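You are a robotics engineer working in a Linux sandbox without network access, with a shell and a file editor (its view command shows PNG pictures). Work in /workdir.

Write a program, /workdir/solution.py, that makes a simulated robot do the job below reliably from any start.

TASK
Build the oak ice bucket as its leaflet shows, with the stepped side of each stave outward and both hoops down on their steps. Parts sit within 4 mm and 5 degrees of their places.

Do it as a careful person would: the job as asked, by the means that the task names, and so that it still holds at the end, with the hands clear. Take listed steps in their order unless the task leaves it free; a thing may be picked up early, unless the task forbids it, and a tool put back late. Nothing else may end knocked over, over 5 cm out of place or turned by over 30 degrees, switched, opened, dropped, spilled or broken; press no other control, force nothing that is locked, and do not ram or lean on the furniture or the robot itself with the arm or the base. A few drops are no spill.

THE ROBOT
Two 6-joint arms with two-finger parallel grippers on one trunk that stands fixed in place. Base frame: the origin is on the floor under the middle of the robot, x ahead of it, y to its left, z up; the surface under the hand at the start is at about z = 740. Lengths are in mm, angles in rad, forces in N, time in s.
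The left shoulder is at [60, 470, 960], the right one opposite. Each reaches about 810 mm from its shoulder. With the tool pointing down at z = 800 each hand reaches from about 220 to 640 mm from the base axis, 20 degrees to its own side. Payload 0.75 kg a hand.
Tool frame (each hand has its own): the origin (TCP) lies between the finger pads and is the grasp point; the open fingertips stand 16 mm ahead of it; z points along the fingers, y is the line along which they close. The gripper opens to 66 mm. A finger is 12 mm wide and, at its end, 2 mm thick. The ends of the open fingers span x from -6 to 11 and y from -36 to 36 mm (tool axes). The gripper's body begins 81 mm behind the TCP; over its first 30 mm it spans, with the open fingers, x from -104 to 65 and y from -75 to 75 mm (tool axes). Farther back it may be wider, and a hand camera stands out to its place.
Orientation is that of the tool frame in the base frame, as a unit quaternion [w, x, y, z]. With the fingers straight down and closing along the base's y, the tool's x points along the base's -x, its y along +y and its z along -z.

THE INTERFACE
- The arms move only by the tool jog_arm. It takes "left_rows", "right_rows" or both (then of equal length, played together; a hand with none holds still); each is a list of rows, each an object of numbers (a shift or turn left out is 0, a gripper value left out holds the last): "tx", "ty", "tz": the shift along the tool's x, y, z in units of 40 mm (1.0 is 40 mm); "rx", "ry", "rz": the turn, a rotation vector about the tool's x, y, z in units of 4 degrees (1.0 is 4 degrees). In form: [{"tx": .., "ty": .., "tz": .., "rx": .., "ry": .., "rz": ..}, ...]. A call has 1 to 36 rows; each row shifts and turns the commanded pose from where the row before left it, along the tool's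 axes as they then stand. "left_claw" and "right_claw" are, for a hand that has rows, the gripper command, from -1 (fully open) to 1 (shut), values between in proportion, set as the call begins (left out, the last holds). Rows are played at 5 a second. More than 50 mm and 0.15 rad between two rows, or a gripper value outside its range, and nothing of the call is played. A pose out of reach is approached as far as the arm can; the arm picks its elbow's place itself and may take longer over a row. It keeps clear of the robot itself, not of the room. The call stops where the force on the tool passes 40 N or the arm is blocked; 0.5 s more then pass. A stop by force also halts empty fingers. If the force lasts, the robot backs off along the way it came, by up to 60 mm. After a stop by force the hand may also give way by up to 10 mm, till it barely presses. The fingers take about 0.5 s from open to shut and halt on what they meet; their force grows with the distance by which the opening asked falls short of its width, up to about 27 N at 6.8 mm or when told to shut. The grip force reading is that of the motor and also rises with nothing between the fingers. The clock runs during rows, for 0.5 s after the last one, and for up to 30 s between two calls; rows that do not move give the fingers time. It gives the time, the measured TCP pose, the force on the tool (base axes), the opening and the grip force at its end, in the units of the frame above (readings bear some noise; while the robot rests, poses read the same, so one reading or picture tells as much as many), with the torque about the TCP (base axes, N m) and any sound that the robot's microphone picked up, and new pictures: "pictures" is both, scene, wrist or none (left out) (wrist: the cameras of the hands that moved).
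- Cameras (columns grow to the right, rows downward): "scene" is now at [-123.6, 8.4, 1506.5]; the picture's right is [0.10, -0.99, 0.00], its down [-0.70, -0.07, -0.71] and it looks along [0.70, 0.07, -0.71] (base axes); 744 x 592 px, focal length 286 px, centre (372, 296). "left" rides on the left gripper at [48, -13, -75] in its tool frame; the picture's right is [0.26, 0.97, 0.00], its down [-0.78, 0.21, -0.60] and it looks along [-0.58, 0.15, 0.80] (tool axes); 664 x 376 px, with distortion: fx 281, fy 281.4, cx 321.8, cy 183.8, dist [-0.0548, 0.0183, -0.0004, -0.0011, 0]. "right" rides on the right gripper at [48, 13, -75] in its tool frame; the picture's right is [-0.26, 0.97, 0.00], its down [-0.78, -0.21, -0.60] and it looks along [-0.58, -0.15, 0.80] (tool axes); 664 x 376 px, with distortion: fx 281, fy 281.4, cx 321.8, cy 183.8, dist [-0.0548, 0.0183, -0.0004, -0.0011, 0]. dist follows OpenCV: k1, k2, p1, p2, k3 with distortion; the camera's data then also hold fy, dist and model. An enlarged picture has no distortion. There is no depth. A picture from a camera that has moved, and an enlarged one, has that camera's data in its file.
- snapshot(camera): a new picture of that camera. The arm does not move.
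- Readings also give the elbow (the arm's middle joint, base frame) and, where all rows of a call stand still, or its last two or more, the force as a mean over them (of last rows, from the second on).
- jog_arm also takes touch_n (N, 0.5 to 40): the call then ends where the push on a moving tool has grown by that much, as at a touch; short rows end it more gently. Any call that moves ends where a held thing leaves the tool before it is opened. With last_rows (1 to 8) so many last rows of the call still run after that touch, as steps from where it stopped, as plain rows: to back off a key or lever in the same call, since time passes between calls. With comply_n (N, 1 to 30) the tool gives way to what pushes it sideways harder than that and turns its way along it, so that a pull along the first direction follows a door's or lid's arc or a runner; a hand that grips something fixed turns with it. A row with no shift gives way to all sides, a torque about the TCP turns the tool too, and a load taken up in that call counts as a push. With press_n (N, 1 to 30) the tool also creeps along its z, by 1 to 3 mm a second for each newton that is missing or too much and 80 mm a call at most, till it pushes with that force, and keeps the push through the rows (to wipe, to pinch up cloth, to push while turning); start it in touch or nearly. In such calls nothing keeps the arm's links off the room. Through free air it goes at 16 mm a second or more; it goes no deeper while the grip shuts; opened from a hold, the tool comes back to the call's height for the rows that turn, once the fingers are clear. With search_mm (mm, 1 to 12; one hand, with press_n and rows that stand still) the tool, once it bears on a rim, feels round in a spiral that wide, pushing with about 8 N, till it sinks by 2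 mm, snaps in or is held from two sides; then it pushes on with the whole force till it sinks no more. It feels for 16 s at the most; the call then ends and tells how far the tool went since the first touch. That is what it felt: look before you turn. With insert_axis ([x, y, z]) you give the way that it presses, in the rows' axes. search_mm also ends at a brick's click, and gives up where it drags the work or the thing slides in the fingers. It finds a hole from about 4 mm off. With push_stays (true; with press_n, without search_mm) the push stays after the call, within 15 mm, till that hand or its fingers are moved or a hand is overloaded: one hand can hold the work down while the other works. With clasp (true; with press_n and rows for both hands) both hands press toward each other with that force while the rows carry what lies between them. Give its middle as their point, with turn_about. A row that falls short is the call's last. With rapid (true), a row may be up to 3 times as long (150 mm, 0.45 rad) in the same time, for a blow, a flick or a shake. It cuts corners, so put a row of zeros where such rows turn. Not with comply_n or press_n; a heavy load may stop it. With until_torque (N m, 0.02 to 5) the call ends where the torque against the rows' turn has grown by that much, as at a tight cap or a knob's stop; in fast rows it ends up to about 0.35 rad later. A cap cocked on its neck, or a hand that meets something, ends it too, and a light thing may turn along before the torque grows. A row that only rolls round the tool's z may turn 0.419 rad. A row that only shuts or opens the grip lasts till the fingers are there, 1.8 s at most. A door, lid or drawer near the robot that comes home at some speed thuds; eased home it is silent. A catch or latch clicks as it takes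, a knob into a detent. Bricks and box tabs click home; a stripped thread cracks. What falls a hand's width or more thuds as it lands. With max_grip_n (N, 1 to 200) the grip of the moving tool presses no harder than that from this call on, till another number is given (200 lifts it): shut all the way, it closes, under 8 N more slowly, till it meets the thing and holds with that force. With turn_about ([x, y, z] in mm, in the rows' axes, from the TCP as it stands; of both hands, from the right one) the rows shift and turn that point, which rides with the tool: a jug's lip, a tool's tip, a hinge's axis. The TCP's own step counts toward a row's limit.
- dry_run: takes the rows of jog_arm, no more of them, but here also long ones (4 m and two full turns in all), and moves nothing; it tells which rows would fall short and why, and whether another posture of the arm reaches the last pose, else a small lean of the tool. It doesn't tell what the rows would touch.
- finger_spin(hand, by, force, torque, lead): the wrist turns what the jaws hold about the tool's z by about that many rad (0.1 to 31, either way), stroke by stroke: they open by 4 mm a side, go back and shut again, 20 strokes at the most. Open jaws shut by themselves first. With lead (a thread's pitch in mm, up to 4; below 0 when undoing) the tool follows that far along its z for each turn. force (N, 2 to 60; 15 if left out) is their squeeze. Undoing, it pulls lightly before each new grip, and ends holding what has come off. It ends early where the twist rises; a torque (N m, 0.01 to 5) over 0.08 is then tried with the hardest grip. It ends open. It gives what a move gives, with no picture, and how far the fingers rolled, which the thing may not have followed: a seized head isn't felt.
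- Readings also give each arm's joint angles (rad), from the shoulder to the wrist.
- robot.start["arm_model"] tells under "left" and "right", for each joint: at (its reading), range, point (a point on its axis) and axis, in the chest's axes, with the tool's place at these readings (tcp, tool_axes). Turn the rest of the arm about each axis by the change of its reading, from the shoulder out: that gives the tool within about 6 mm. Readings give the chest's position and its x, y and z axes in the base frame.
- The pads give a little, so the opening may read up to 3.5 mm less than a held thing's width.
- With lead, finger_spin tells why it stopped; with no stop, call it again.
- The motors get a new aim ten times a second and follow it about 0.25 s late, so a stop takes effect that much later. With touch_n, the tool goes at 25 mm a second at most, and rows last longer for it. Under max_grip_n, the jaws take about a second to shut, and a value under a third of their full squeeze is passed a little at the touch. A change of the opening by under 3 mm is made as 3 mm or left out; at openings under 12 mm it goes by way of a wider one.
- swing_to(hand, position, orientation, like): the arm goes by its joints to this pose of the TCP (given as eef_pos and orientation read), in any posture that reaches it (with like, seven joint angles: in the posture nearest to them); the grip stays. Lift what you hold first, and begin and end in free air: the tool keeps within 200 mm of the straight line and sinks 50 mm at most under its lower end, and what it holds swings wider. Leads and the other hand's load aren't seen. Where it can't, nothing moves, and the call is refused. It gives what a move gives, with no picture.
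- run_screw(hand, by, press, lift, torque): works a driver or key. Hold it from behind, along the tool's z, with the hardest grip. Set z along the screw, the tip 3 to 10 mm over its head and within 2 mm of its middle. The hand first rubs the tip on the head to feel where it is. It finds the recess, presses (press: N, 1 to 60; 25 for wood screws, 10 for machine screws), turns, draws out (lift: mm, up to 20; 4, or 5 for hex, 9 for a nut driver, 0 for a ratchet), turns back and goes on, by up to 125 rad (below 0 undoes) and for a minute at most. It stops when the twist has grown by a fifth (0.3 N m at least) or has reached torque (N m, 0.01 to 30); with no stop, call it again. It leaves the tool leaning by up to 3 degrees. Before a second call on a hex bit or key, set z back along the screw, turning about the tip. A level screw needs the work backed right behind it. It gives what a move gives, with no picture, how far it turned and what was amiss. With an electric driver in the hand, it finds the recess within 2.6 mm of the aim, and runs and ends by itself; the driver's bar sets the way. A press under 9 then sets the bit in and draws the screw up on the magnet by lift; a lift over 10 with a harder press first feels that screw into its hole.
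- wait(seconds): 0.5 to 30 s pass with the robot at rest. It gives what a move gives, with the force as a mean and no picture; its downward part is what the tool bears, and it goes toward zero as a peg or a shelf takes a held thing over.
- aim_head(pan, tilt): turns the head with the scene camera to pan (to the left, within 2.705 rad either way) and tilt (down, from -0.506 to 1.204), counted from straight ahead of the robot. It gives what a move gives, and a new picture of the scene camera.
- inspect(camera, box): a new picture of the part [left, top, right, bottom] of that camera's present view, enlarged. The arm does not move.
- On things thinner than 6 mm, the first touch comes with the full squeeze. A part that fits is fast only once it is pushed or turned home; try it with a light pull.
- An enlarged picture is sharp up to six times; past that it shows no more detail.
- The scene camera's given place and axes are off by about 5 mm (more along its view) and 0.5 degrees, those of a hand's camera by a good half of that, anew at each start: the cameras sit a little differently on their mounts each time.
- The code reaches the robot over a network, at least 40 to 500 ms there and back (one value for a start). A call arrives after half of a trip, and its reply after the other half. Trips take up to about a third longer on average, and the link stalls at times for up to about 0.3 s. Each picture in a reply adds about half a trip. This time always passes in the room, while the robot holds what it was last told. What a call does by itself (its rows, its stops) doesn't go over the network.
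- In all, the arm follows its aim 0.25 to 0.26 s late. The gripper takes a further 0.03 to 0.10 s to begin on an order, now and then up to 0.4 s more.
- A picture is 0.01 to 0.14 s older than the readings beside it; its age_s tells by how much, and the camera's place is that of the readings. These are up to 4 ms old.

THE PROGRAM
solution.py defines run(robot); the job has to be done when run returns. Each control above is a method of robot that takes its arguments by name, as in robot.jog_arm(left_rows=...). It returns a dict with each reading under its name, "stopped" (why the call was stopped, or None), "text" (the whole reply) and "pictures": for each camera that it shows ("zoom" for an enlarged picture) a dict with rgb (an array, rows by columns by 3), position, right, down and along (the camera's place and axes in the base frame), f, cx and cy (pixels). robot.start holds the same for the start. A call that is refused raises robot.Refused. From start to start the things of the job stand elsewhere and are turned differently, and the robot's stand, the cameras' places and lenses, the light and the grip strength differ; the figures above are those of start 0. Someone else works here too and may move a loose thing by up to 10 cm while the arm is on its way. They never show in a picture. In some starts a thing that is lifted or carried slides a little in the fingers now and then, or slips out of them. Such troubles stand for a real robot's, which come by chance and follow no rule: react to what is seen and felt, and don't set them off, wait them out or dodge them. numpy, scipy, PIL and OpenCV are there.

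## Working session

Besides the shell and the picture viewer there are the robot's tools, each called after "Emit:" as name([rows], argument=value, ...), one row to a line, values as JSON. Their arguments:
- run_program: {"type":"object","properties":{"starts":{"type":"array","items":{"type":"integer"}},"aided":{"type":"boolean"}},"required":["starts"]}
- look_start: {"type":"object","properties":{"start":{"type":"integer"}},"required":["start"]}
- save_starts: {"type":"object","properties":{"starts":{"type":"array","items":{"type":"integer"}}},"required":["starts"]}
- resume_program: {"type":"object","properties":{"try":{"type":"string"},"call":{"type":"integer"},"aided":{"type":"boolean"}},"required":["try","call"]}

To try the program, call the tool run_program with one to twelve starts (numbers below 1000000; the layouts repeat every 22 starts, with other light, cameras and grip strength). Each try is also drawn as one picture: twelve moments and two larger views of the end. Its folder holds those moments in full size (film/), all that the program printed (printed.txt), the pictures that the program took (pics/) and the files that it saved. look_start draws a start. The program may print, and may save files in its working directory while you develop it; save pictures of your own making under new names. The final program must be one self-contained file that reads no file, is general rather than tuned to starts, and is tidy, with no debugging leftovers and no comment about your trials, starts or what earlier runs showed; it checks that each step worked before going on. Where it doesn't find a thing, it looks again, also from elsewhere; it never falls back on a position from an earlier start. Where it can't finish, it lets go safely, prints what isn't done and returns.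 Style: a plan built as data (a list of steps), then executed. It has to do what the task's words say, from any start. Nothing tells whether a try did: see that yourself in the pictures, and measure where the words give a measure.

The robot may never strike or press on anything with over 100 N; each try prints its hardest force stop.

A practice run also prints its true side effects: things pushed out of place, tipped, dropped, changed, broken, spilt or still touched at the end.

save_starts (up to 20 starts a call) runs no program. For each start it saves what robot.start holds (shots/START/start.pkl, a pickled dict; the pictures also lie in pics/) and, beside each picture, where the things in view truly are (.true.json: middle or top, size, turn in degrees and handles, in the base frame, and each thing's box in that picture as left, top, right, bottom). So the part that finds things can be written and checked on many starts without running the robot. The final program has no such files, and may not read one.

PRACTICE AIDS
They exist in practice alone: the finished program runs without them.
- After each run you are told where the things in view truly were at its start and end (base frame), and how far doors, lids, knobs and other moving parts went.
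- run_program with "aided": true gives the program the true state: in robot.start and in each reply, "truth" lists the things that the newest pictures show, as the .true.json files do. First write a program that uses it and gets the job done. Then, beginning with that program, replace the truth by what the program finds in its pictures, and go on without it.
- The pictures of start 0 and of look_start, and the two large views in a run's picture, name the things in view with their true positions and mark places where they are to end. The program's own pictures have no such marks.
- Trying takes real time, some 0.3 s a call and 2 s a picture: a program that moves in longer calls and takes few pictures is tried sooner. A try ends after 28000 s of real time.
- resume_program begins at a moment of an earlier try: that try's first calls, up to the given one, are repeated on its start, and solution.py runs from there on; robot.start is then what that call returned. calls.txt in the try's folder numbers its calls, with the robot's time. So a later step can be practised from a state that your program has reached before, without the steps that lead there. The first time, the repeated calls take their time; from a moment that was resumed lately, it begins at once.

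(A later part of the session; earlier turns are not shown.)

```bash
cd /workdir; cat src/p40_robot.py src/p45_calibration.py
```

```text
from p35_staves import *
# -------------------------------------------------------------- the robot

DOWN = np.diag([-1.0, 1.0, -1.0])
OPEN = 66.0


class Trouble(Exception):
    """A step did not go as planned."""


class NoWay(Trouble):
    """An arm finds no free way to a place."""


def finger_hulls(width, margin=0.0):
    """The two fingers in the tool frame, at this opening."""
    m = margin
    finger = np.r_[corners((-4 - m, 8 + m), (-m, 2 + m), (16 + m,)),
                   corners((-22 - m, 21 + m), (-m, 29 + m), (-48, -81))] + [0, width / 2, 0]
    return [finger, finger * [1, -1, 1]]


def body_hulls(side):
    """The hand without its fingers, in the tool frame: rail, cameras and wrist."""
    return [corners((-22, 22), (-64, 64), (-106, -78)),
            corners((-106, -22), (-23, 23), (-142, -90)),
            corners((22, 66), (-13 * side - 14, -13 * side + 14), (-104, -68)),
            corners((-32, 32), (-32, 32), (-225, -106))]


def strain(q):
    """How near a posture is to the arm's limits and to where it loses precision; 0 is easy."""
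    margin = np.minimum(q - JOINT_LOW, JOINT_HIGH - q).min()
    terms = [(q[2] - 2.3) / 0.45, (0.75 - q[2]) / 0.35, (0.35 - abs(q[4])) / 0.25, (0.35 - margin) / 0.25,
             (abs(q[3]) - 1.6) / 0.8]
    return sum(max(0, term) ** 2 for term in terms)


class Arm:
    """One arm: its calibration, its friction, where it is and was told to be, and its load.

    `load` is the shape in its fingers, and `held` that shape's pose in the tool frame.
    """

    def __init__(self, name, start):
        self.name, self.side = name, SIDE[name]
        self.read(start)
        self.offset = np.zeros(6)
        self.given_mount = inv(forward(self.side, self.reading)) @ given_pose(start["pictures"][name])
        self.mount = self.given_mount
        self.command = forward(self.side, self.reading)
        self.goal = self.reading.copy()
        self.trend = np.zeros(6)
        self.bias = np.zeros(6)
        self.load, self.held = None, None
        self.lag = np.radians([0.1, 0.9, 0.4, 0.3, 0.3, 0.35])
        self.sag = np.radians([0, -0.3, -0.1, 0, 0, 0])

    def read(self, reply):
        self.reading = np.delete(np.array(reply[self.name + "_joint angles"], float), 2)
        self.width = reply[self.name + "_grip_width"]
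        self.force = np.array(reply[self.name + "_force"])

    @property
    def joints(self):
        return self.reading + self.offset

    @property
    def pose(self):
        return forward(self.side, self.joints)

    def claw(self, opening):
        return {self.name + "_claw": float(np.clip(1 - 2 * opening / OPEN, -1, 1))}

    def hulls(self, margin=0.0):
        """The hand and its load, in the tool frame."""
        load = self.load.placed(self.held) if self.load else []
        return finger_hulls(self.width, margin) + body_hulls(self.side) + load

    def placed(self):
        """The hand, its load, the upper arm and the forearm, as they stand."""
        tool, points, _ = chain(self.side, self.joints)
        knuckle = corners(*[(-32, 32)] * 3)
        return ([apply(tool, hull) for hull in self.hulls(1.5)]
                + [np.r_[knuckle + points[n], knuckle + points[n + 1]] for n in (1, 2)])

    def points(self):
        return surface(self.placed(), 20)

    def camera_pose(self, reading, given):
        """The true pose of the hand camera; its given pose is finer than the joint readings."""
        fine = inv(forward(self.side, reading) @ self.given_mount) @ given
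        return forward(self.side, reading + self.offset) @ self.mount @ fine

    def solve(self, T, like=None):
        return nearest_posture(self.side, T, self.goal if like is None else like)

    def easiest(self, T):
        return min(postures(self.side, T), key=strain, default=None)

    def line(self, q, T, step=12.0):
        """Joint angles along the straight way from q (left out) to the tool pose T, or None."""
        way = [q]
        for P in between(forward(self.side, q), T, step):
            way.append(self.solve(P, way[-1]))
            if way[-1] is None or np.abs(way[-1] - way[-2]).max() > 0.5:
                return None
        return way[1:]

    def lead(self, q):
        """The commanded pose that brings the joints from the last goal to q, against their friction."""
        self.trend = np.clip(self.trend + (q - self.goal) / 0.002, -1, 1)
        self.goal = q
        extra = self.bias + self.lag * self.trend + self.sag * gravity_torque(self.side, q)
        return forward(self.side, q - self.offset + extra)

    def tool_for_view(self, eye, target, down):
        """The tool pose that shows the target above the fingers, seen from the eye."""
        z = unit(target - eye)
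        y = unit(down - z * (z @ down))
        return frame(np.array([np.cross(y, z), y, z]).T @ rot_x(-0.28), eye) @ inv(self.mount)


def row(A, B):
    """The row from pose A toward pose B, rounded as the robot takes it, and the pose it leads to."""
    step = inv(A) @ B
    values = np.r_[step[:3, 3] / 40, rotvec(step[:3, :3]) / np.radians(4)].round(2)
    return (dict(zip(("tx", "ty", "tz", "rx", "ry", "rz"), values.tolist())),
            A @ frame(rot(values[3:] * np.radians(4)), values[:3] * 40))


def joint_way(side, start, end, step=32.0):
    """Joint angles from start (left out) to end, in steps that suit one row each."""
    count = max(1, int(np.ceil(np.abs(end - start).max() / 0.17)))
    while True:
        way = np.linspace(start, end, count + 1)
        poses = [forward(side, q) for q in way]
        worst = max(max(norm(d[:3]) / step, norm(d[3:]) / 0.11)
                    for d in itertools.starmap(difference, itertools.pairwise(poses)))
        if worst <= 1:
            return list(way[1:])
        count = int(np.ceil(count * worst))


class Rig:
    """The robot, moved and read in true coordinates."""

    def __init__(self, robot):
        self.robot = robot
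        self.reply = robot.start
        self.arms = {name: Arm(name, robot.start) for name in SIDE}
        self.left, self.right = self.arms.values()
        self.pictures = dict(robot.start["pictures"])
        self.head_error = np.eye(4)

    def call(self, control, **arguments):
        self.reply = getattr(self.robot, control)(**arguments)
        for arm in self.arms.values():
            arm.read(self.reply)
        for arm in self.arms.values():
            gone = "left the tool" in str(self.reply["stopped"]) and arm.width < 2.5
            if arm.load and (gone or arm.load in (STAVE, LID.shape) and arm.width < 1.5):
                arm.load = None
                self.resync(arm)
                raise Trouble(f"what the {arm.name} hand held has slipped out")
        return self.reply

    def send(self, commands, settle=2, **options):
        """Plays commanded poses, one list for each arm; gives the reason for a stop, if any."""
        ways = {arm: [P for A, B in itertools.pairwise([arm.command] + poses) for P in between(A, B, 48, 0.145)]
                for arm, poses in commands.items()}
        length = max(map(len, ways.values())) + settle
        for first in range(0, length, 36):
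            rows = {arm.name + "_rows": [] for arm in ways}
            for arm, way in ways.items():
                for n in range(first, min(first + 36, length)):
                    values, arm.command = row(arm.command, way[min(n, len(way) - 1)])
                    rows[arm.name + "_rows"].append(values)
            if self.call("jog_arm", **rows, **options)["stopped"]:
                for arm in ways:
                    self.resync(arm)
                return self.reply["stopped"]
        return None

    def resync(self, arm):
        """After a stop the robot has set its command to where the tool got."""
        arm.goal = arm.joints
        arm.command = forward(arm.side, arm.reading)

    def swing(self, arm, T, like):
        """Commands a nearby pose outright, in the posture with about these joint readings."""
        x, y, z, w = Rotation.from_matrix(T[:3, :3]).as_quat().tolist()
        stopped = self.call("swing_to", hand=arm.name, position=T[:3, 3].tolist(), orientation=[w, x, y, z],
                            like=np.insert(like, 2, 0).tolist())["stopped"]
        arm.command = T
        if stopped:
            self.resync(arm)
        return stopped

    def anchor(self, arm, q):
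        """Ends the drift that rows gather."""
        with contextlib.suppress(self.robot.Refused):
            self.swing(arm, arm.lead(q), q - arm.offset)

    def follow(self, ways, **options):
        return self.send({arm: [arm.lead(q) for q in way] for arm, way in ways.items()}, **options)

    def straight(self, arm, T, step=12.0, **options):
        way = arm.line(arm.goal, T, step)
        if way is None:
            raise Trouble("a straight move leaves the arm's reach")
        return self.follow({arm: way}, **options)

    def approach(self, arm, T, back, stages=(24, 8, 0), **options):
        """Goes to T against the direction `back`; each stage makes up for what the last fell short."""
        for distance in stages:
            arm.bias += np.clip(0.8 * (arm.goal - arm.joints), -0.02, 0.02)
            stopped = self.straight(arm, shift(*back * distance) @ T, 4 + distance / 2, **options)
            if stopped:
                return stopped
        return None

    def other(self, arm):
        return self.right if arm is self.left else self.left

    def route(self, arm, goal, cloud, floor):
        """The joint angles along a way to the goal that keeps clear of the points and over the floor."""
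        body, other = Body(arm.hulls()), cKDTree(self.other(arm).points())
        cloud = np.float32(np.r_[cloud, other.data])

        def room(q):
            T, joints, _ = chain(arm.side, q)
            forearm = other.query(np.linspace(joints[2], joints[3], 6))[0].min() - 36
            return min(body.gap(T, cloud), body.height(T) - floor, forearm)

        def raised(q, angle):
            return np.clip(q + np.array([0, -1, 0.3, 0, 0.5, 0]) * angle, JOINT_LOW, JOINT_HIGH)

        def lifted(q, height):
            T = shift(z=height) @ forward(arm.side, q)
            return (arm.line(q, T, 25) or [raised(q, height / 450)])[-1]

        home = arm.solve(frame(DOWN, (350, 330 * arm.side, 1100)))
        vias = [[]] + [[lifted(arm.goal, a), lifted(goal, b)]
                       for a, b in itertools.product((0, 70, 160), repeat=2)][1:]
        vias += [[lifted(arm.goal, a), home, lifted(goal, a)] for a in (0, 70, 160)]
        needed = min(20, room(arm.goal) - 2, room(goal) - 2)
        best, least = None, np.inf
        for via in vias:
            way = [q for a, b in itertools.pairwise([arm.goal] + via + [goal]) for q in joint_way(arm.side, a, b)]
            if len(way) < least:
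                rooms = np.array([room(q) for q in way + [(a + b) / 2 for a, b in itertools.pairwise(way)]])
                cost = len(way) + 0.5 * np.square(1 - rooms / 50).sum() + 10 * max(0, needed - rooms.min())
                if rooms.min() > min(needed, 4) and cost < least:
                    best, least = way, cost
        if best is None:
            raise NoWay(f"the {arm.name} arm finds no free way")
        return best

    def travel(self, arm, goal, cloud, floor=TABLE_Z, opening=None):
        if goal is None:
            raise Trouble(f"a place is out of the {arm.name} arm's reach")
        if opening is None and np.abs(goal - arm.goal).max() < 0.002:
            return
        way = self.route(arm, goal, cloud, floor)
        arm.bias = np.zeros(6)
        if self.follow({arm: way}, settle=1, **({} if opening is None else arm.claw(opening))):
            raise Trouble(f"the {arm.name} arm was stopped on its way: {self.reply['stopped']}")
        self.anchor(arm, goal)

    def grip(self, arm, opening, settle=4):
        """Opens or shuts the fingers; a stop halts them, so they are then told once more."""
        for _ in range(2):
            if not self.send({arm: [arm.command]}, settle, **arm.claw(opening)):
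                return

    def back_off(self, arm, way):
        """Shifts the hand from where it truly is, as far along the way as it reaches."""
        arm.goal, arm.bias = arm.joints, np.zeros(6)
        for share in (1, 0.6, 0.3):
            line = arm.line(arm.goal, shift(*share * way) @ arm.pose, 8)
            if line:
                return self.follow({arm: line}, settle=1)
        return None

    def turn_head(self, pan, tilt):
        self.pictures["scene"] = self.call("aim_head", pan=float(pan), tilt=float(tilt))["pictures"]["scene"]

    def camera(self, name):
        """The named camera as it stands, with its whole field."""
        picture = self.pictures[name]
        if name == "scene":
            return Camera(picture, given_pose(picture) @ self.head_error)
        return Camera(picture, self.arms[name].pose @ self.arms[name].mount)

    def look(self, name, points, hiders=()):
        """An enlarged view that takes in these points, with the robot and the hiders left out."""
        camera = self.camera(name)
        hiders = list(hiders)
        for arm in self.arms.values():
            hulls = arm.placed()
            hiders += hulls[:2] if arm.name == name else hulls[:6] + hulls[-2:]
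        size = np.array([camera.width, camera.height])
        pixels = np.clip(camera.project(points), 0, size)
        half = size / 2 * np.clip((np.ptp(pixels, axis=0) / size).max(), 1 / 6, 1)
        middle = np.clip((pixels.min(0) + pixels.max(0)) / 2, half, size - half)
        box = np.rint(np.r_[middle - half, middle + half]).astype(int).tolist()
        picture = self.robot.inspect(camera=name, box=box)["pictures"]["zoom"]
        if name == "scene":
            return View(picture, given_pose(picture) @ self.head_error, hiders)
        arm = self.arms[name]
        return View(picture, arm.camera_pose(arm.reading, given_pose(picture)), hiders)
from p40_robot import *
# -------------------------------------------------------------- calibration

CLEAR_Z = 885.0
CLEAR_X = 660.0


def wall(x, things=()):
    """Keeps the hands from the leaflet, which leans back behind the work and behind these things' points."""
    y, z = np.mgrid[-400:400:20, 0:400:20].reshape(2, -1)
    for points in things:
        x = np.maximum(x, points[:, 0].max() + 25 - np.maximum(0, np.abs(y - points[:, 1].mean()) - 90))
    return np.float32(np.c_[x + 0.2 * z, y, TABLE_Z + z])


def viewpoints(arm, target, eyes, cloud, floor):
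    """Easy postures in free air from which the hand's camera sees the target."""
    body, found = Body(arm.hulls()), []
    for eye, roll in itertools.product(eyes, np.arange(8) * np.pi / 4):
        T = arm.tool_for_view(eye, target, rot_z(roll)[0])
        q = arm.easiest(T)
        if q is not None and strain(q) < 0.7 and T[0, 3] > 230:
            if min(body.height(T) - floor, body.gap(T, cloud)) > 30:
                found.append(q)
    return found


def telling_postures(arm, target, count):
    """Postures that between them show every error of the arm, in an order that keeps ways short."""
    rng = np.random.default_rng(1)
    eyes = target + unit(rng.normal(size=(90, 3)) * [0.7, 0.7, 0] + UP) * rng.uniform(230, 380, (90, 1))
    options, chosen, known = [], [], np.eye(15)
    for q in viewpoints(arm, target, eyes, wall(CLEAR_X - 30), CLEAR_Z):
        T, points, axes = chain(arm.side, q)
        R, lever = T[:3, :3], target - (T @ arm.mount)[:3, 3]
        J = np.c_[0.125 * np.r_[np.cross(axes, target - points).T, 100 * axes.T], 6 * np.r_[R, 0 * R],
                  0.0125 * np.r_[np.cross(R.T, lever).T, 100 * R], 50 * np.eye(6)[:, [0, 1, 5]]]
        options.append((q, J.T @ J))
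    while options and len(chosen) < count:
        q, news = options.pop(np.argmax([np.linalg.slogdet(known + news)[1] for _, news in options]))
        known = known + news
        chosen.append(q)
    tour = [arm.goal]
    while chosen:
        tour.append(chosen.pop(np.argmin([np.abs(q - tour[-1]).max() for q in chosen])))
    return tour[1:]


def calibrate(sightings, guess):
    """Finds joint offsets and camera mounts from sightings of the bottom; gives its pose and the misfit.

    A sighting is (arm, joint reading, given camera pose, the bottom's pose in the camera).
    """
    arms = list(dict.fromkeys(arm for arm, *_ in sightings))
    for arm in arms:
        arm.given_mount = mean_pose([inv(forward(arm.side, reading)) @ given
                                     for owner, reading, given, _ in sightings if owner is arm])
    prior = np.r_[np.tile([0.03, 0.01, 0.01, 0.06, 0.06, 0.06, 2.5, 2.5, 2.5, 0.005, 0.005, 0.005], len(arms)),
                  30, 30, 0.5, 0.001, 0.001, 1]

    def misfits(x):
        for n, arm in enumerate(arms):
            arm.offset = x[12 * n:12 * n + 6].copy()
            arm.mount = nudge(arm.given_mount, x[12 * n + 6:12 * n + 12])
        bottom = nudge(guess, x[-6:])
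        errors = np.array([difference(bottom, arm.camera_pose(reading, given) @ seen)
                           for arm, reading, given, seen in sightings])
        errors[:, 5] = (errors[:, 5] + np.pi / SLOTS) % (2 * np.pi / SLOTS) - np.pi / SLOTS
        return errors / [0.4, 0.4, 0.4, 0.005, 0.005, 0.003]

    x = adjust(misfits, prior, (100, 20, 6, 3, 3, 3))
    return nudge(guess, x[-6:]), np.abs(misfits(x)).max(1)
```

```bash
cd /workdir; cat src/p50_grips.py src/p55_bench.py
```

```text
from p45_calibration import *
# ----------------------------------------------------------- choosing grips

RAKE_COST = 9.0
TAKING = 36


@dataclass
class Grip:
    """A tool pose to close the fingers at, and how to come and go; with `pull`, they only rake that way."""
    cost: float
    arm: Arm
    pose: np.ndarray
    opening: float
    width: float = 8.0
    lift: np.ndarray = None
    pull: np.ndarray = None

    def back(self, distance):
        return self.pose @ shift(z=-distance)


@functools.cache
def hand(side, opening):
    return Body(finger_hulls(opening) + body_hulls(side))


def near(cloud, point, radius):
    return cloud[norm(cloud - np.float32(point)) < radius]


def effort(arm, poses):
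    """The worst strain at these tool poses; infinite if one is out of reach."""
    found = [arm.easiest(T) for T in poses]
    return np.inf if any(q is None for q in found) else max(map(strain, found))


def face_grip(point, angle, side):
    """Fingers on a stave's faces at this point, from the top turned by `angle` toward x.

    The hand's camera is on that side of the stave's x.
    """
    return frame(rot_y(angle) @ DOWN @ rot_z(0 if side < 0 else np.pi), point) @ shift(-2, 0, -8)


def top_grip(side, lean):
    return face_grip((0, -0.5, STAVE_HALF - 18), side * lean, side)


# Grips for holding a stave between two hand-overs, the better kinds first: tenon end, flank, top.
PASSING_GRIPS = [[face_grip((0, 2.5, -39), np.pi + angle, side) for angle in (0, 0.6, -0.6) for side in (1, -1)],
                 [face_grip((0, 1, -4), angle, side) for angle in (1.4, -1.4) for side in (1, -1)],
                 [top_grip(side, 0) for side in (1, -1)]]


def pinch_table():
    """Ways to pinch a stave by its sides (axis 0) or its faces (axis 1), cheapest first, as columns."""
    sections = [(0, 0, 0, -55, 17.5), (1, 0, 0, -55, 6.5)]
    for along in (0, -12, 12, -24, 24, -39, 44):
        radius = next(r for r, z in STAVE_PROFILE[1::2] if along < z)
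        back = STAVE_BACK * np.cos(STAVE_WEDGE) - SLOT_RING
        edge, crown = radius * np.cos(STAVE_WEDGE) - SLOT_RING, radius - SLOT_RING
        sections += [(0, 0, (back + edge) / 2, along, 2 * radius * np.sin(STAVE_WEDGE)),
                     (1, 0, (back + crown) / 2, along, crown - back)]
    ways = itertools.product((0, 0.22, -0.22, 0.45, -0.45), (0, 0.45, -0.45),
                             (0, 0.25, -0.25, 0.5, -0.5, 0.65, -0.65, 0.8, -0.8), (0, np.pi), (10, 6, 3.5, 2, 0.5))
    table = np.array([section + way for section, way in itertools.product(sections, ways)])
    axis, _, _, along, _, roll, yaw, tilt, _, depth = table.T
    cost = (((along + 4) / 35) ** 2 + 2.5 * np.abs(roll) + 7 * np.abs(yaw) + tilt ** 2
            + (1 + 2 * axis) * np.interp(depth, (0.5, 3.5, 10), (1.3, 0.4, 0)))
    return np.c_[cost, table][np.argsort(cost)].T


PINCHES = pinch_table()


def floor_under(S):
    """The table's height by a stave; it is as far off as the stave seems to sink in."""
    return np.clip(STAVE_BODY.height(S), TABLE_Z - 2.5, TABLE_Z)


def stave_holds(arm, S):
    """Tool poses within the arm's reach that pinch a stave at S, as (cost, pose, width)."""
    cost, axis, *centre, width, roll, yaw, tilt, flip, depth = PINCHES
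    closing = S[:3, axis.astype(int)]
    slope = np.arcsin(np.clip(closing[2], -1, 1)) + roll
    T = np.tile(np.eye(4), (len(cost), 1, 1))
    T[:, :3, :3] = (Rotation.from_euler("ZXY", np.c_[heading(closing) - np.pi / 2 + yaw, slope, tilt + np.pi])
                    * Rotation.from_rotvec(np.outer(flip, UP))).as_matrix()
    depth = depth + width / 2 * np.abs(np.sin(roll))
    T[:, :3, 3] = apply(S, np.transpose(centre)) - 2 * T[:, :3, 0] + (depth - 16)[:, None] * T[:, :3, 2]
    fine = ((np.abs(slope) < 0.8) & (hand(arm.side, 36).height(T) > floor_under(S) + 0.3)
            & (norm(T[:, :3, 3] - HAND * T[:, :3, 2] - shoulder(arm.side)) < 598))
    return zip(cost[fine], T[fine], width[fine])


def lift_way(arm, S):
    """Out of the rack's groove for a stave that stands; else up, and a little toward the arm."""
    if S[2, 2] > 0.97:
        return S[:3, 2]
    return unit(UP + 0.2 * unit((shoulder(arm.side) - S[:3, 3]) * [1, 1, 0]))


def pick_grip(arm, S, cloud, wished=(), shunned=(), limit=np.inf):
    """The cheapest grip on the stave at S that has room among the points, or None.

    `wished` are further (cost, pose, width) to choose from; `shunned` are tool poses that failed.
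    """
    close, around = near(cloud, S[:3, 3], 110), near(cloud, S[:3, 3], 330)
    around = around[around[:, 2] > S[2, 3] + 15]
    both = np.r_[close, np.float32(apply(S, STAVE_POINTS))]
    lift = lift_way(arm, S)
    covered = 4.0 * (min(STAVE_BODY.gap(shift(*lift * h) @ S, close, 1) for h in (8, 18, 32)) < -1.5)
    best = None
    for cost, T, width in sorted([*wished, *stave_holds(arm, S)], key=lambda hold: hold[0]):
        cost += covered
        if cost >= limit:
            break
        cost += effort(arm, [T])
        cost += sum(2.0 for P in shunned if norm(T[:3, 3] - P[:3, 3]) < 25 and abs(T[:3, 1] @ P[:3, 1]) > 0.9)
        if cost >= limit or hand(arm.side, round(width)).gap(T, close, 1) < -0.5:
            continue
        cost += 0.5 * effort(arm, [T @ shift(z=-60), shift(*lift * 35) @ T])
        for spare in (16, 9) if width > 20 else (28, 14):
            body = hand(arm.side, round(width + spare))
            if cost >= limit or body.height(T) < floor_under(S) or body.gap(T, both, 1) < -0.3:
                continue
            fingers = min(body.gap(T @ shift(z=-back), both, 6) for back in (3, 12, 25))
            rest = min(body.gap(T @ shift(z=-back), around, 12) for back in (0, 30, 60))
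            total = cost + 0.12 * (6 - fingers) ** 2 + 0.01 * (12 - rest) ** 2
            if min(fingers, rest) > 0.3 and total < limit:
                best, limit = Grip(total, arm, T, round(width + spare), width, lift), total
    return best


def fingertips_at(point, tilt, flip, depth=0.0):
    """The tool pose whose fingers close along y and end this far past the point."""
    return frame(rot_y(tilt) @ DOWN @ rot_z(flip), point) @ shift(-2, 0, depth - 16)


def rake_poses(S, way, opening):
    """Tool poses with the fingertips behind a lying stave that is to go this way, as (cost, pose), cheapest first."""
    points = apply(S, STAVE_POINTS)
    foot = frame(rot_z(heading(way)), (*S[:2, 3], points[:, 2].min()))
    behind = apply(inv(foot), points)[:, 0].min()
    options = itertools.product((0, 15, -15, 30, -30) if opening > 20 else (0,), (8, 14, 22), (2, 4.5),
                                np.arange(-4, 5) * 0.2, (0, 0.2, -0.2, 0.45, -0.45), (0, np.pi))
    return sorted(((abs(offset) / 20 + gap / 20 + height / 5 + tilt ** 2 + abs(roll) * opening / 6,
                    foot @ frame(rot_x(roll), (behind - gap, offset, height + abs(roll) * opening / 2 + 3 * abs(tilt)))
                    @ fingertips_at((0, 0, 0), tilt, flip)) for offset, gap, height, tilt, roll, flip in options),
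                  key=lambda option: option[0])


def pick_rake(arms, S, cloud, shunned=(), limit=np.inf):
    """The cheapest way to rake a lying stave to where it can be gripped, or None."""
    cloud, best = near(cloud, S[:3, 3], 450), None
    both = np.r_[cloud, np.float32(apply(S, STAVE_POINTS))]
    along = unit(S[:3, 2] * [1, 1, 0])
    for sense, (way, opening) in itertools.product((1, -1), ((along, 10), (np.cross(UP, along), 40))):
        way, ends = sense * way, []
        for distance in range(10, 181, 10):
            there = shift(*way * distance) @ S
            if STAVE_BODY.gap(shift(z=2) @ there, cloud, 1) < -2.5 or there[0, 3] < 300:
                break
            if distance % 30 == 0:
                ends += [(grip.cost + distance / 60, distance) for arm in arms
                         if (grip := pick_grip(arm, there, cloud, limit=7))]
        if not ends:
            continue
        gripping, distance = min(ends)
        pull = way * (distance + 14)
        for arm, (cost, T) in itertools.product(arms, rake_poses(S, way, opening)):
            body, ahead = hand(arm.side, opening), [shift(*pull * share) @ T for share in np.linspace(0, 1, 8)]
            cost += RAKE_COST + gripping / 2 + 2 * sum(alike(T, P, 15, 0.3) for P in shunned)
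            if cost < limit and body.height(T) > TABLE_Z:
                cost += effort(arm, [T, T @ shift(z=-60), ahead[-1]])
                if (cost < limit and min(body.gap(T @ shift(z=-back), both, 3) for back in (0, 12, 30, 60)) > 1
                        and min(body.gap(P, cloud, 3) for P in ahead) > 0.5):
                    best, limit = Grip(cost, arm, T, opening, pull=pull), cost
    return best


def free_sides(slot, filled):
    """The sides of a slot, as signs of a stave's x, where no stave stands yet."""
    return [side for side in (1, -1) if (slot - side) % SLOTS not in filled]


def slot_entry(home, free):
    """Where a stave waits before it goes to its seat: over it, and clear of its neighbours."""
    return home @ shift(8 * sum(free), 0 if len(free) == 2 else 22, 45)


def seating_cost(arm, bottom, slot, filled, G):
    """How hard it is to seat a stave that the arm holds by the grip G."""
    home, free = seat(bottom, slot), free_sides(slot, filled)
    lean = np.arccos(np.clip(-G[2, 2], -1, 1))
    camera = apply(G, arm.mount[:3, 3])
    if abs(G[1, 1]) < 0.97 or lean > 0.85 or apply(G, [0, 0, 8])[2] < 25 or abs(camera[0]) < 35:
        return np.inf
    spare = shift(*12 * unit((home[:3, 3] - shoulder(arm.side)) * [1, 1, 0]))
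    cost = effort(arm, [P @ G for P in (shift(z=-6) @ home, spare @ shift(z=40) @ home, slot_entry(home, free))])
    cost += (lean / 0.5) ** 2
    cost += 3 * (camera[0] * free[0] < 0) if len(free) == 1 else 0
    cost += 0 if free else 2 * (1 + home[0, 1])
    if cost < np.inf and len(free) < 2:
        beside = [apply(inv(home) @ seat(bottom, slot - side), STAVE_POINTS) for side in (1, -1) if side not in free]
        if hand(arm.side, 20).gap(G, np.float32(np.concatenate(beside)), 2) < 1:
            return np.inf
    return cost


class SlotOrder:
    """The ways to fill the bottom's slots, each next to the last, and what they cost."""

    def __init__(self, arms, bottom):
        self.arms, self.bottom = arms, bottom
        self.grips = functools.cache(self._grips)
        self.remaining = functools.cache(self._remaining)

    @staticmethod
    def of(rig, bench):
        """The bench's order of slots, worked out anew if the bucket has moved."""
        if bench.order is None or not alike(bench.order.bottom, bench.bottom, 5, 0.05):
            bench.order = SlotOrder(list(rig.arms.values()), bench.bottom)
        return bench.order

    @staticmethod
    def next_slots(filled):
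        return [slot for slot in range(SLOTS)
                if slot not in filled and (not filled or len(free_sides(slot, filled)) < 2)]

    def _grips(self, slot, free):
        beside = {(slot - side) % SLOTS for side in (1, -1) if side not in free}
        grips = itertools.product(self.arms, free or (1, -1), (0, 0.15, 0.3, 0.45, 0.6, 0.75))
        costs = [(seating_cost(arm, self.bottom, slot, beside, top_grip(side, lean)), arm, top_grip(side, lean))
                 for arm, side, lean in grips]
        return [entry for entry in costs if entry[0] < np.inf]

    def options(self, filled):
        """Each way to seat the next stave, as (cost with all that follows, arm, slot, grip)."""
        return [(cost + self.remaining(filled | {slot}), arm, slot, G) for slot in self.next_slots(filled)
                for cost, arm, G in self.grips(slot, tuple(free_sides(slot, filled)))]

    def _remaining(self, filled):
        if len(filled) == SLOTS:
            return 0.0
        return min([1e3 + self.remaining(filled | {self.next_slots(filled)[0]})]
                   + [cost + 0.8 * (arm.name == "left") for cost, arm, *_ in self.options(filled)])


def fits_beside(giver, taker, G, room=4):
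    """Whether the taker can come to the grip G on the giver's stave, and the giver leave again."""
    T = giver.held @ G
    theirs = surface(finger_hulls(giver.width + 16) + finger_hulls(giver.width) + body_hulls(giver.side), 8)
    ways = [T @ shift(z=-back) for back in (0, 20, 50)] + [shift(z=back) @ T for back in (20, 50)]
    return min(hand(taker.side, TAKING).gap(P, theirs, 10) for P in ways) > room


TURNS = Rotation.random(700, random_state=0).as_matrix()
SHUFFLER = np.random.default_rng(0)


def meetings(giver, taker, grips, spots, onward):
    """Postures of both arms for handing a stave over, as (cost, giver's, taker's, grip), cheapest first.

    Spots are (cost, point); `onward` is where the taker goes next.
    """
    found = []
    for G, (extra, spot) in itertools.product(grips, spots):
        poses = np.tile(shift(*spot), (len(TURNS), 1, 1))
        poses[:, :3, :3] = TURNS
        tools = {giver: poses @ inv(giver.held), taker: poses @ G}
        likely = np.ones(len(TURNS), bool)
        for arm, T in tools.items():
            wrists = T[:, :3, 3] - HAND * T[:, :3, 2]
            likely &= (norm(wrists - shoulder(arm.side)) < 590) & (wrists[:, 2] > 930) & (wrists[:, 1] * arm.side > -30)
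        found += [(extra, tools[giver][n], tools[taker][n], G) for n in np.nonzero(likely)[0]]
    costed = []
    for n in SHUFFLER.permutation(len(found))[:1500]:
        extra, giving, taking, G = found[n]
        p, q = giver.easiest(giving), taker.easiest(taking)
        if p is not None and q is not None:
            travel = np.abs(p - giver.goal).max() + np.abs(q - onward).max() + SHUFFLER.random()
            costed.append((extra + 2 * (strain(p) + strain(q)) + 0.4 * travel, p, q, G))
    return sorted(costed, key=lambda entry: entry[0])
from p50_grips import *
# ---------------------------------------------------- keeping track of things

BOTTOM_POINTS = surface(BOTTOM.hulls, 5.0)
CLOSE = (3, 3, 3, 0.01, 0.01, 0.015)
HEAD_AIMS = [(0.1, 0.8), (-0.15, 0.75), (0.35, 0.85)]
SIDE_VIEWS = [(-0.2, 0, 1), (-0.3, -0.7, 1), (-0.6, 0.3, 1)]


class Bench:
    """Where the things on the table are, as last seen."""

    def __init__(self):
        self.bottom = None
        self.rack = None
        self.filled = frozenset()
        self.mounted = []
        self.rounds = {}
        self.homes = {}
        self.staves = []
        self.vacated = []
        self.misses = []
        self.failed_grips = []
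        self.surveys = 0
        self.front = np.inf
        self.order = None

    def bucket(self, but=None):
        """The bucket as far as it is built, but for one slot's stave, about the bottom's origin."""
        return Assembly([(BOTTOM, np.eye(4), 1.0)]
                        + [(STAVE, seat(np.eye(4), slot), 0.3) for slot in self.filled - {but}]
                        + [(part.shape, shift(z=part.place), 0.5) for part in self.mounted])

    def besides_bucket(self, views):
        bucket = self.bucket()
        return [view.besides(bucket, self.bottom) for view in views]

    def bucket_points(self):
        points = [BOTTOM_POINTS] + [apply(seat(np.eye(4), slot), STAVE_POINTS) for slot in self.filled]
        return apply(self.bottom, np.concatenate(points + [part.points + part.place * UP for part in self.mounted]))

    def furnishings(self, but=None):
        """Points on the rack and on the round parts that wait on the tray."""
        points = [apply(self.rounds[part.name], part.points) for part in ROUNDS
                  if part.name in self.rounds and part is not but]
        return np.float32(np.concatenate(points + [apply(self.rack, RACK_POINTS)]))

    def cloud(self, but=None):
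        """Points on everything but one loose stave or round part."""
        points = [apply(S, STAVE_POINTS) for S, _ in self.staves if S is not but]
        back = wall(CLEAR_X, self.vacated + [apply(S, STAVE_BODY.vertices) for S, _ in self.staves])
        return np.float32(np.concatenate(points + [self.furnishings(but), self.bucket_points(), back]))

    def doubt(self, S, points):
        """What it costs to go for a stave that was seen with this score."""
        return max(0, 330 - points) / 30 + 4 * np.sqrt(sum(norm(S[:3, 3] - spot) < 30 for spot in self.misses))

    def forget(self, S):
        self.staves = [stave for stave in self.staves if stave[0] is not S]


def parked(arm):
    return arm.easiest(frame(DOWN, (300, 540 * arm.side, 1100)))


def vantage(arm, target, way, distance, cloud):
    """A posture from which the hand's camera sees the target from about this way and distance."""
    rng = np.random.default_rng(0)
    for spread in (0.1, 0.2, 0.35, 0.6):
        eyes = target + distance * unit(unit(way) + rng.normal(size=(10, 3)) * spread)
        found = viewpoints(arm, target, eyes, cloud, CLEAR_Z)
        if found:
            return min(found, key=lambda q: np.abs(q - parked(arm)).max())
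    return parked(arm)


def survey_spot(bench):
    """Where to look for staves: about the surest one, or else over the table in turn."""
    likely = [S[:3, 3] for S, points in sorted(bench.staves, key=lambda stave: bench.doubt(*stave))
              if bench.doubt(S, points) < 5]
    if likely:
        return np.r_[np.mean(near(np.array(likely), likely[0], 220), 0)[:2], TABLE_Z + 20]
    rack, bucket = bench.rack[:2, 3], bench.bottom[:2, 3]
    spots = [rack, rack + (-110, 90), rack + (70, -170), bucket, rack + (70, 130), rack + (-120, -100),
             bucket + (60, -170)]
    return np.r_[spots[bench.surveys % len(spots)], TABLE_Z + 20]


def overlook(arm, spot):
    return vantage(arm, spot, (0, 0.8, 1), 410, wall(CLEAR_X - 30))


def rest(rig, bench, arm):
    """Takes an arm out of the other's way; if it can, the left one waits where it overlooks the staves."""
    aside = arm.side * bench.bottom[1, 3] + 240
    goal = overlook(arm, survey_spot(bench)) if arm.name == "left" and len(bench.filled) < SLOTS else None
    if goal is None or forward(arm.side, goal)[1, 3] < aside:
        goal = arm.easiest(frame(DOWN, (310, max(330, aside) * arm.side, 1040)))
    rig.travel(arm, goal, bench.cloud(), TABLE_Z + 40)


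def clear_hands(rig, bench):
    """Takes both arms to rest; one that finds the other in its way goes after it."""
    for arm in rig.arms.values():
        with contextlib.suppress(NoWay):
            rest(rig, bench, arm)
    for arm in rig.arms.values():
        rest(rig, bench, arm)


def wide_look(rig, arm, spot):
    across = rig.camera(arm.name).pose[:3, 0]
    return rig.look(arm.name, [spot - 280 * across, spot + 280 * across])


def survey(rig, bench):
    """Finds the rack and the loose staves, from the head and from two places of the left hand."""
    arm, spot = rig.left, survey_spot(bench)
    rig.travel(arm, overlook(arm, spot), bench.cloud(), TABLE_Z + 40)
    views = [rig.look("scene", drum(spot, 270, TABLE_Z, TABLE_Z + 60)), wide_look(rig, arm, spot)]
    way = SIDE_VIEWS[bench.surveys % len(SIDE_VIEWS)]
    rig.travel(arm, vantage(arm, spot, way, 400, wall(CLEAR_X - 30)), bench.cloud(), CLEAR_Z)
    views.append(wide_look(rig, arm, spot))
    bench.surveys += 1
    if norm(spot - bench.rack[:3, 3]) < 170:
        bench.rack = find_rack(views, bench.rack)
    views = bench.besides_bucket([view.besides(RACK, bench.rack) for view in views])
    found = find_staves(views, lambda points: norm(points - spot) < 330,
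                        np.float32(np.r_[bench.furnishings(), bench.bucket_points()]), [S for S, _ in bench.staves])
    found = [(S, points) for S, points in found if norm(S[:3, 3] - spot) < 400]
    bench.staves = found + [(S, min(points, 250)) for S, points in bench.staves
                            if points > 200 and norm(S[:3, 3] - spot) > 200
                            and all(norm((S - P)[:3, 3]) > 30 for P, _ in found)]


def bucket_in(view, bench, hulls=(), spread=2.0):
    """The bucket's pose in a view, close to where it is known to be, and the share of it that shows."""
    bucket = bench.bucket()
    view = view.behind(bucket.placed(bench.bottom) + list(hulls))
    T, _ = fit([view], bucket, bench.bottom, np.array([1, 1, 1, 0, 0, 0.006]) * spread, 8, 1, CLOSE)
    return T, support([view], bucket, T)


def find_bucket(rig, bench):
    """Follows the bucket, should it have been pushed or moved."""
    bucket = bench.bucket()
    for radius in (110, 230):
        view = rig.look("scene", drum(bench.bottom[:3, 3], radius, TABLE_Z, TABLE_Z + 140))
        guess = bench.bottom
        if radius > 110:
            x, y, z = guess[:3, 3]
            grid = itertools.product(np.arange(-140, 141, 5), np.arange(-140, 141, 5), np.radians([-10, 0, 10]))
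            poses = np.array([frame(rot_z(yaw) @ guess[:3, :3], (x + dx, y + dy, z)) for dx, dy, yaw in grid])
            guess = search([view], BOTTOM, poses, LEVEL)
            poses = np.array([guess @ frame(rot_z(yaw)) for yaw in np.radians(range(0, 360, 6))])
            guess = search([view], bucket, poses, LEVEL, 20)
        view = view.behind(bucket.placed(guess))
        T, _ = fit([view], bucket, guess, [3, 3, 0, 0, 0, 0.03], 12, 1, LEVEL)
        if support([view], bucket, T) > 0.35:
            bench.bottom = T
            view = view.besides(bucket, T)
            bench.filled |= {slot for slot in SlotOrder.next_slots(bench.filled)
                             if support([view.behind(STAVE.placed(seat(T, slot)))], STAVE, seat(T, slot)) > 0.52}
            return
    raise Trouble("the bucket is not to be seen")


def aligned_views(rig, bench, arm, points, cameras=("scene",)):
    """The hand's view and those of other cameras, each set right by the bucket in it; and the tool's pose."""
    load = arm.load.placed(arm.pose @ arm.held) if arm.load else []
    points = np.r_[points, drum(bench.bottom[:3, 3], 78, TABLE_Z + 10, bench.bottom[2, 3])]
    views, tool = [], arm.pose
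    for name in (arm.name, *cameras):
        view = rig.look(name, points)
        T, share = bucket_in(view, bench, load)
        if share > 0.33:
            views.append(view.moved(bench.bottom @ inv(T)))
            if name == arm.name:
                tool = views[0].pose @ inv(arm.mount)
    if not views:
        raise Trouble("the bucket is not where it was")
    return views, tool


# ------------------------------------------------------------ getting ready

def learn_arms(rig, bench):
    """Shows the bottom to both hand cameras from many postures, which tells where the hands truly are."""
    for arm in rig.arms.values():
        arm.offset = np.zeros(6)
        rig.anchor(arm, arm.joints)
    rig.follow({arm: joint_way(arm.side, arm.goal, parked(arm)) for arm in rig.arms.values()})
    for aim in HEAD_AIMS:
        rig.turn_head(*aim)
        rough, _ = find_bottom(rig.look("scene", drum((490, 10), 260, TABLE_Z, TABLE_Z + 30)))
        if rough is not None:
            scene = rig.look("scene", drum(rough[:3, 3], 100, TABLE_Z, TABLE_Z + 30))
            seen, points = find_bottom(scene)
            if points > 400:
                break
    else:
        raise Trouble("the bucket's bottom is not to be seen")
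    guess = frame(rot_z(heading(seen[:, 0])), (*seen[:2, 3], TABLE_Z + BOTTOM_HEIGHT))
    sightings = []
    for arm in rig.arms.values():
        for q in telling_postures(arm, guess[:3, 3], 8):
            rig.travel(arm, q, wall(CLEAR_X - 30), CLEAR_Z)
            view = rig.look(arm.name, drum(guess[:3, 3], 105, TABLE_Z, TABLE_Z + 50))
            T, points = find_bottom(view)
            if points > 600:
                sightings.append((arm, arm.reading, view.given, inv(view.pose) @ T))
        rig.travel(arm, parked(arm), wall(CLEAR_X - 30), CLEAR_Z)
        if sum(owner is arm for owner, *_ in sightings) < 5:
            raise Trouble(f"the {arm.name} hand's camera saw the bottom too seldom")
    bench.bottom, misfits = calibrate(sightings, guess)
    for arm in rig.arms.values():
        arm.goal = arm.goal + arm.offset
    if np.sort(misfits)[-3] > 8:
        raise Trouble("the pictures of the bottom do not agree")
    slots = np.round((heading(bench.bottom[:, 0]) - heading(seen[:, 0])) * SLOTS / (2 * np.pi))
    seen = seen @ frame(rot_z(slots * 2 * np.pi / SLOTS))
    rig.head_error = inv(scene.given) @ bench.bottom @ inv(seen) @ scene.pose


def find_parts(rig, bench):
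    """Finds the rack, the staves, the hoops, the liner and the lid."""
    x, y, _ = bench.bottom[:3, 3]
    bench.rack = find_rack([rig.look("scene", drum((510, 270), 280, TABLE_Z, TABLE_Z + 60))])
    for radius in (300, 240, 380):
        missing = [part for part in ROUNDS if part.name not in bench.rounds]
        if missing:
            view = rig.look("scene", drum((480, y - 290), radius, TABLE_Z, TABLE_Z + 60))
            bench.rounds.update(find_rounds(view, missing))
    bench.front = min([x] + [T[0, 3] for T in bench.rounds.values()])
    survey(rig, bench)
    if len(bench.staves) < SLOTS:
        survey(rig, bench)
```

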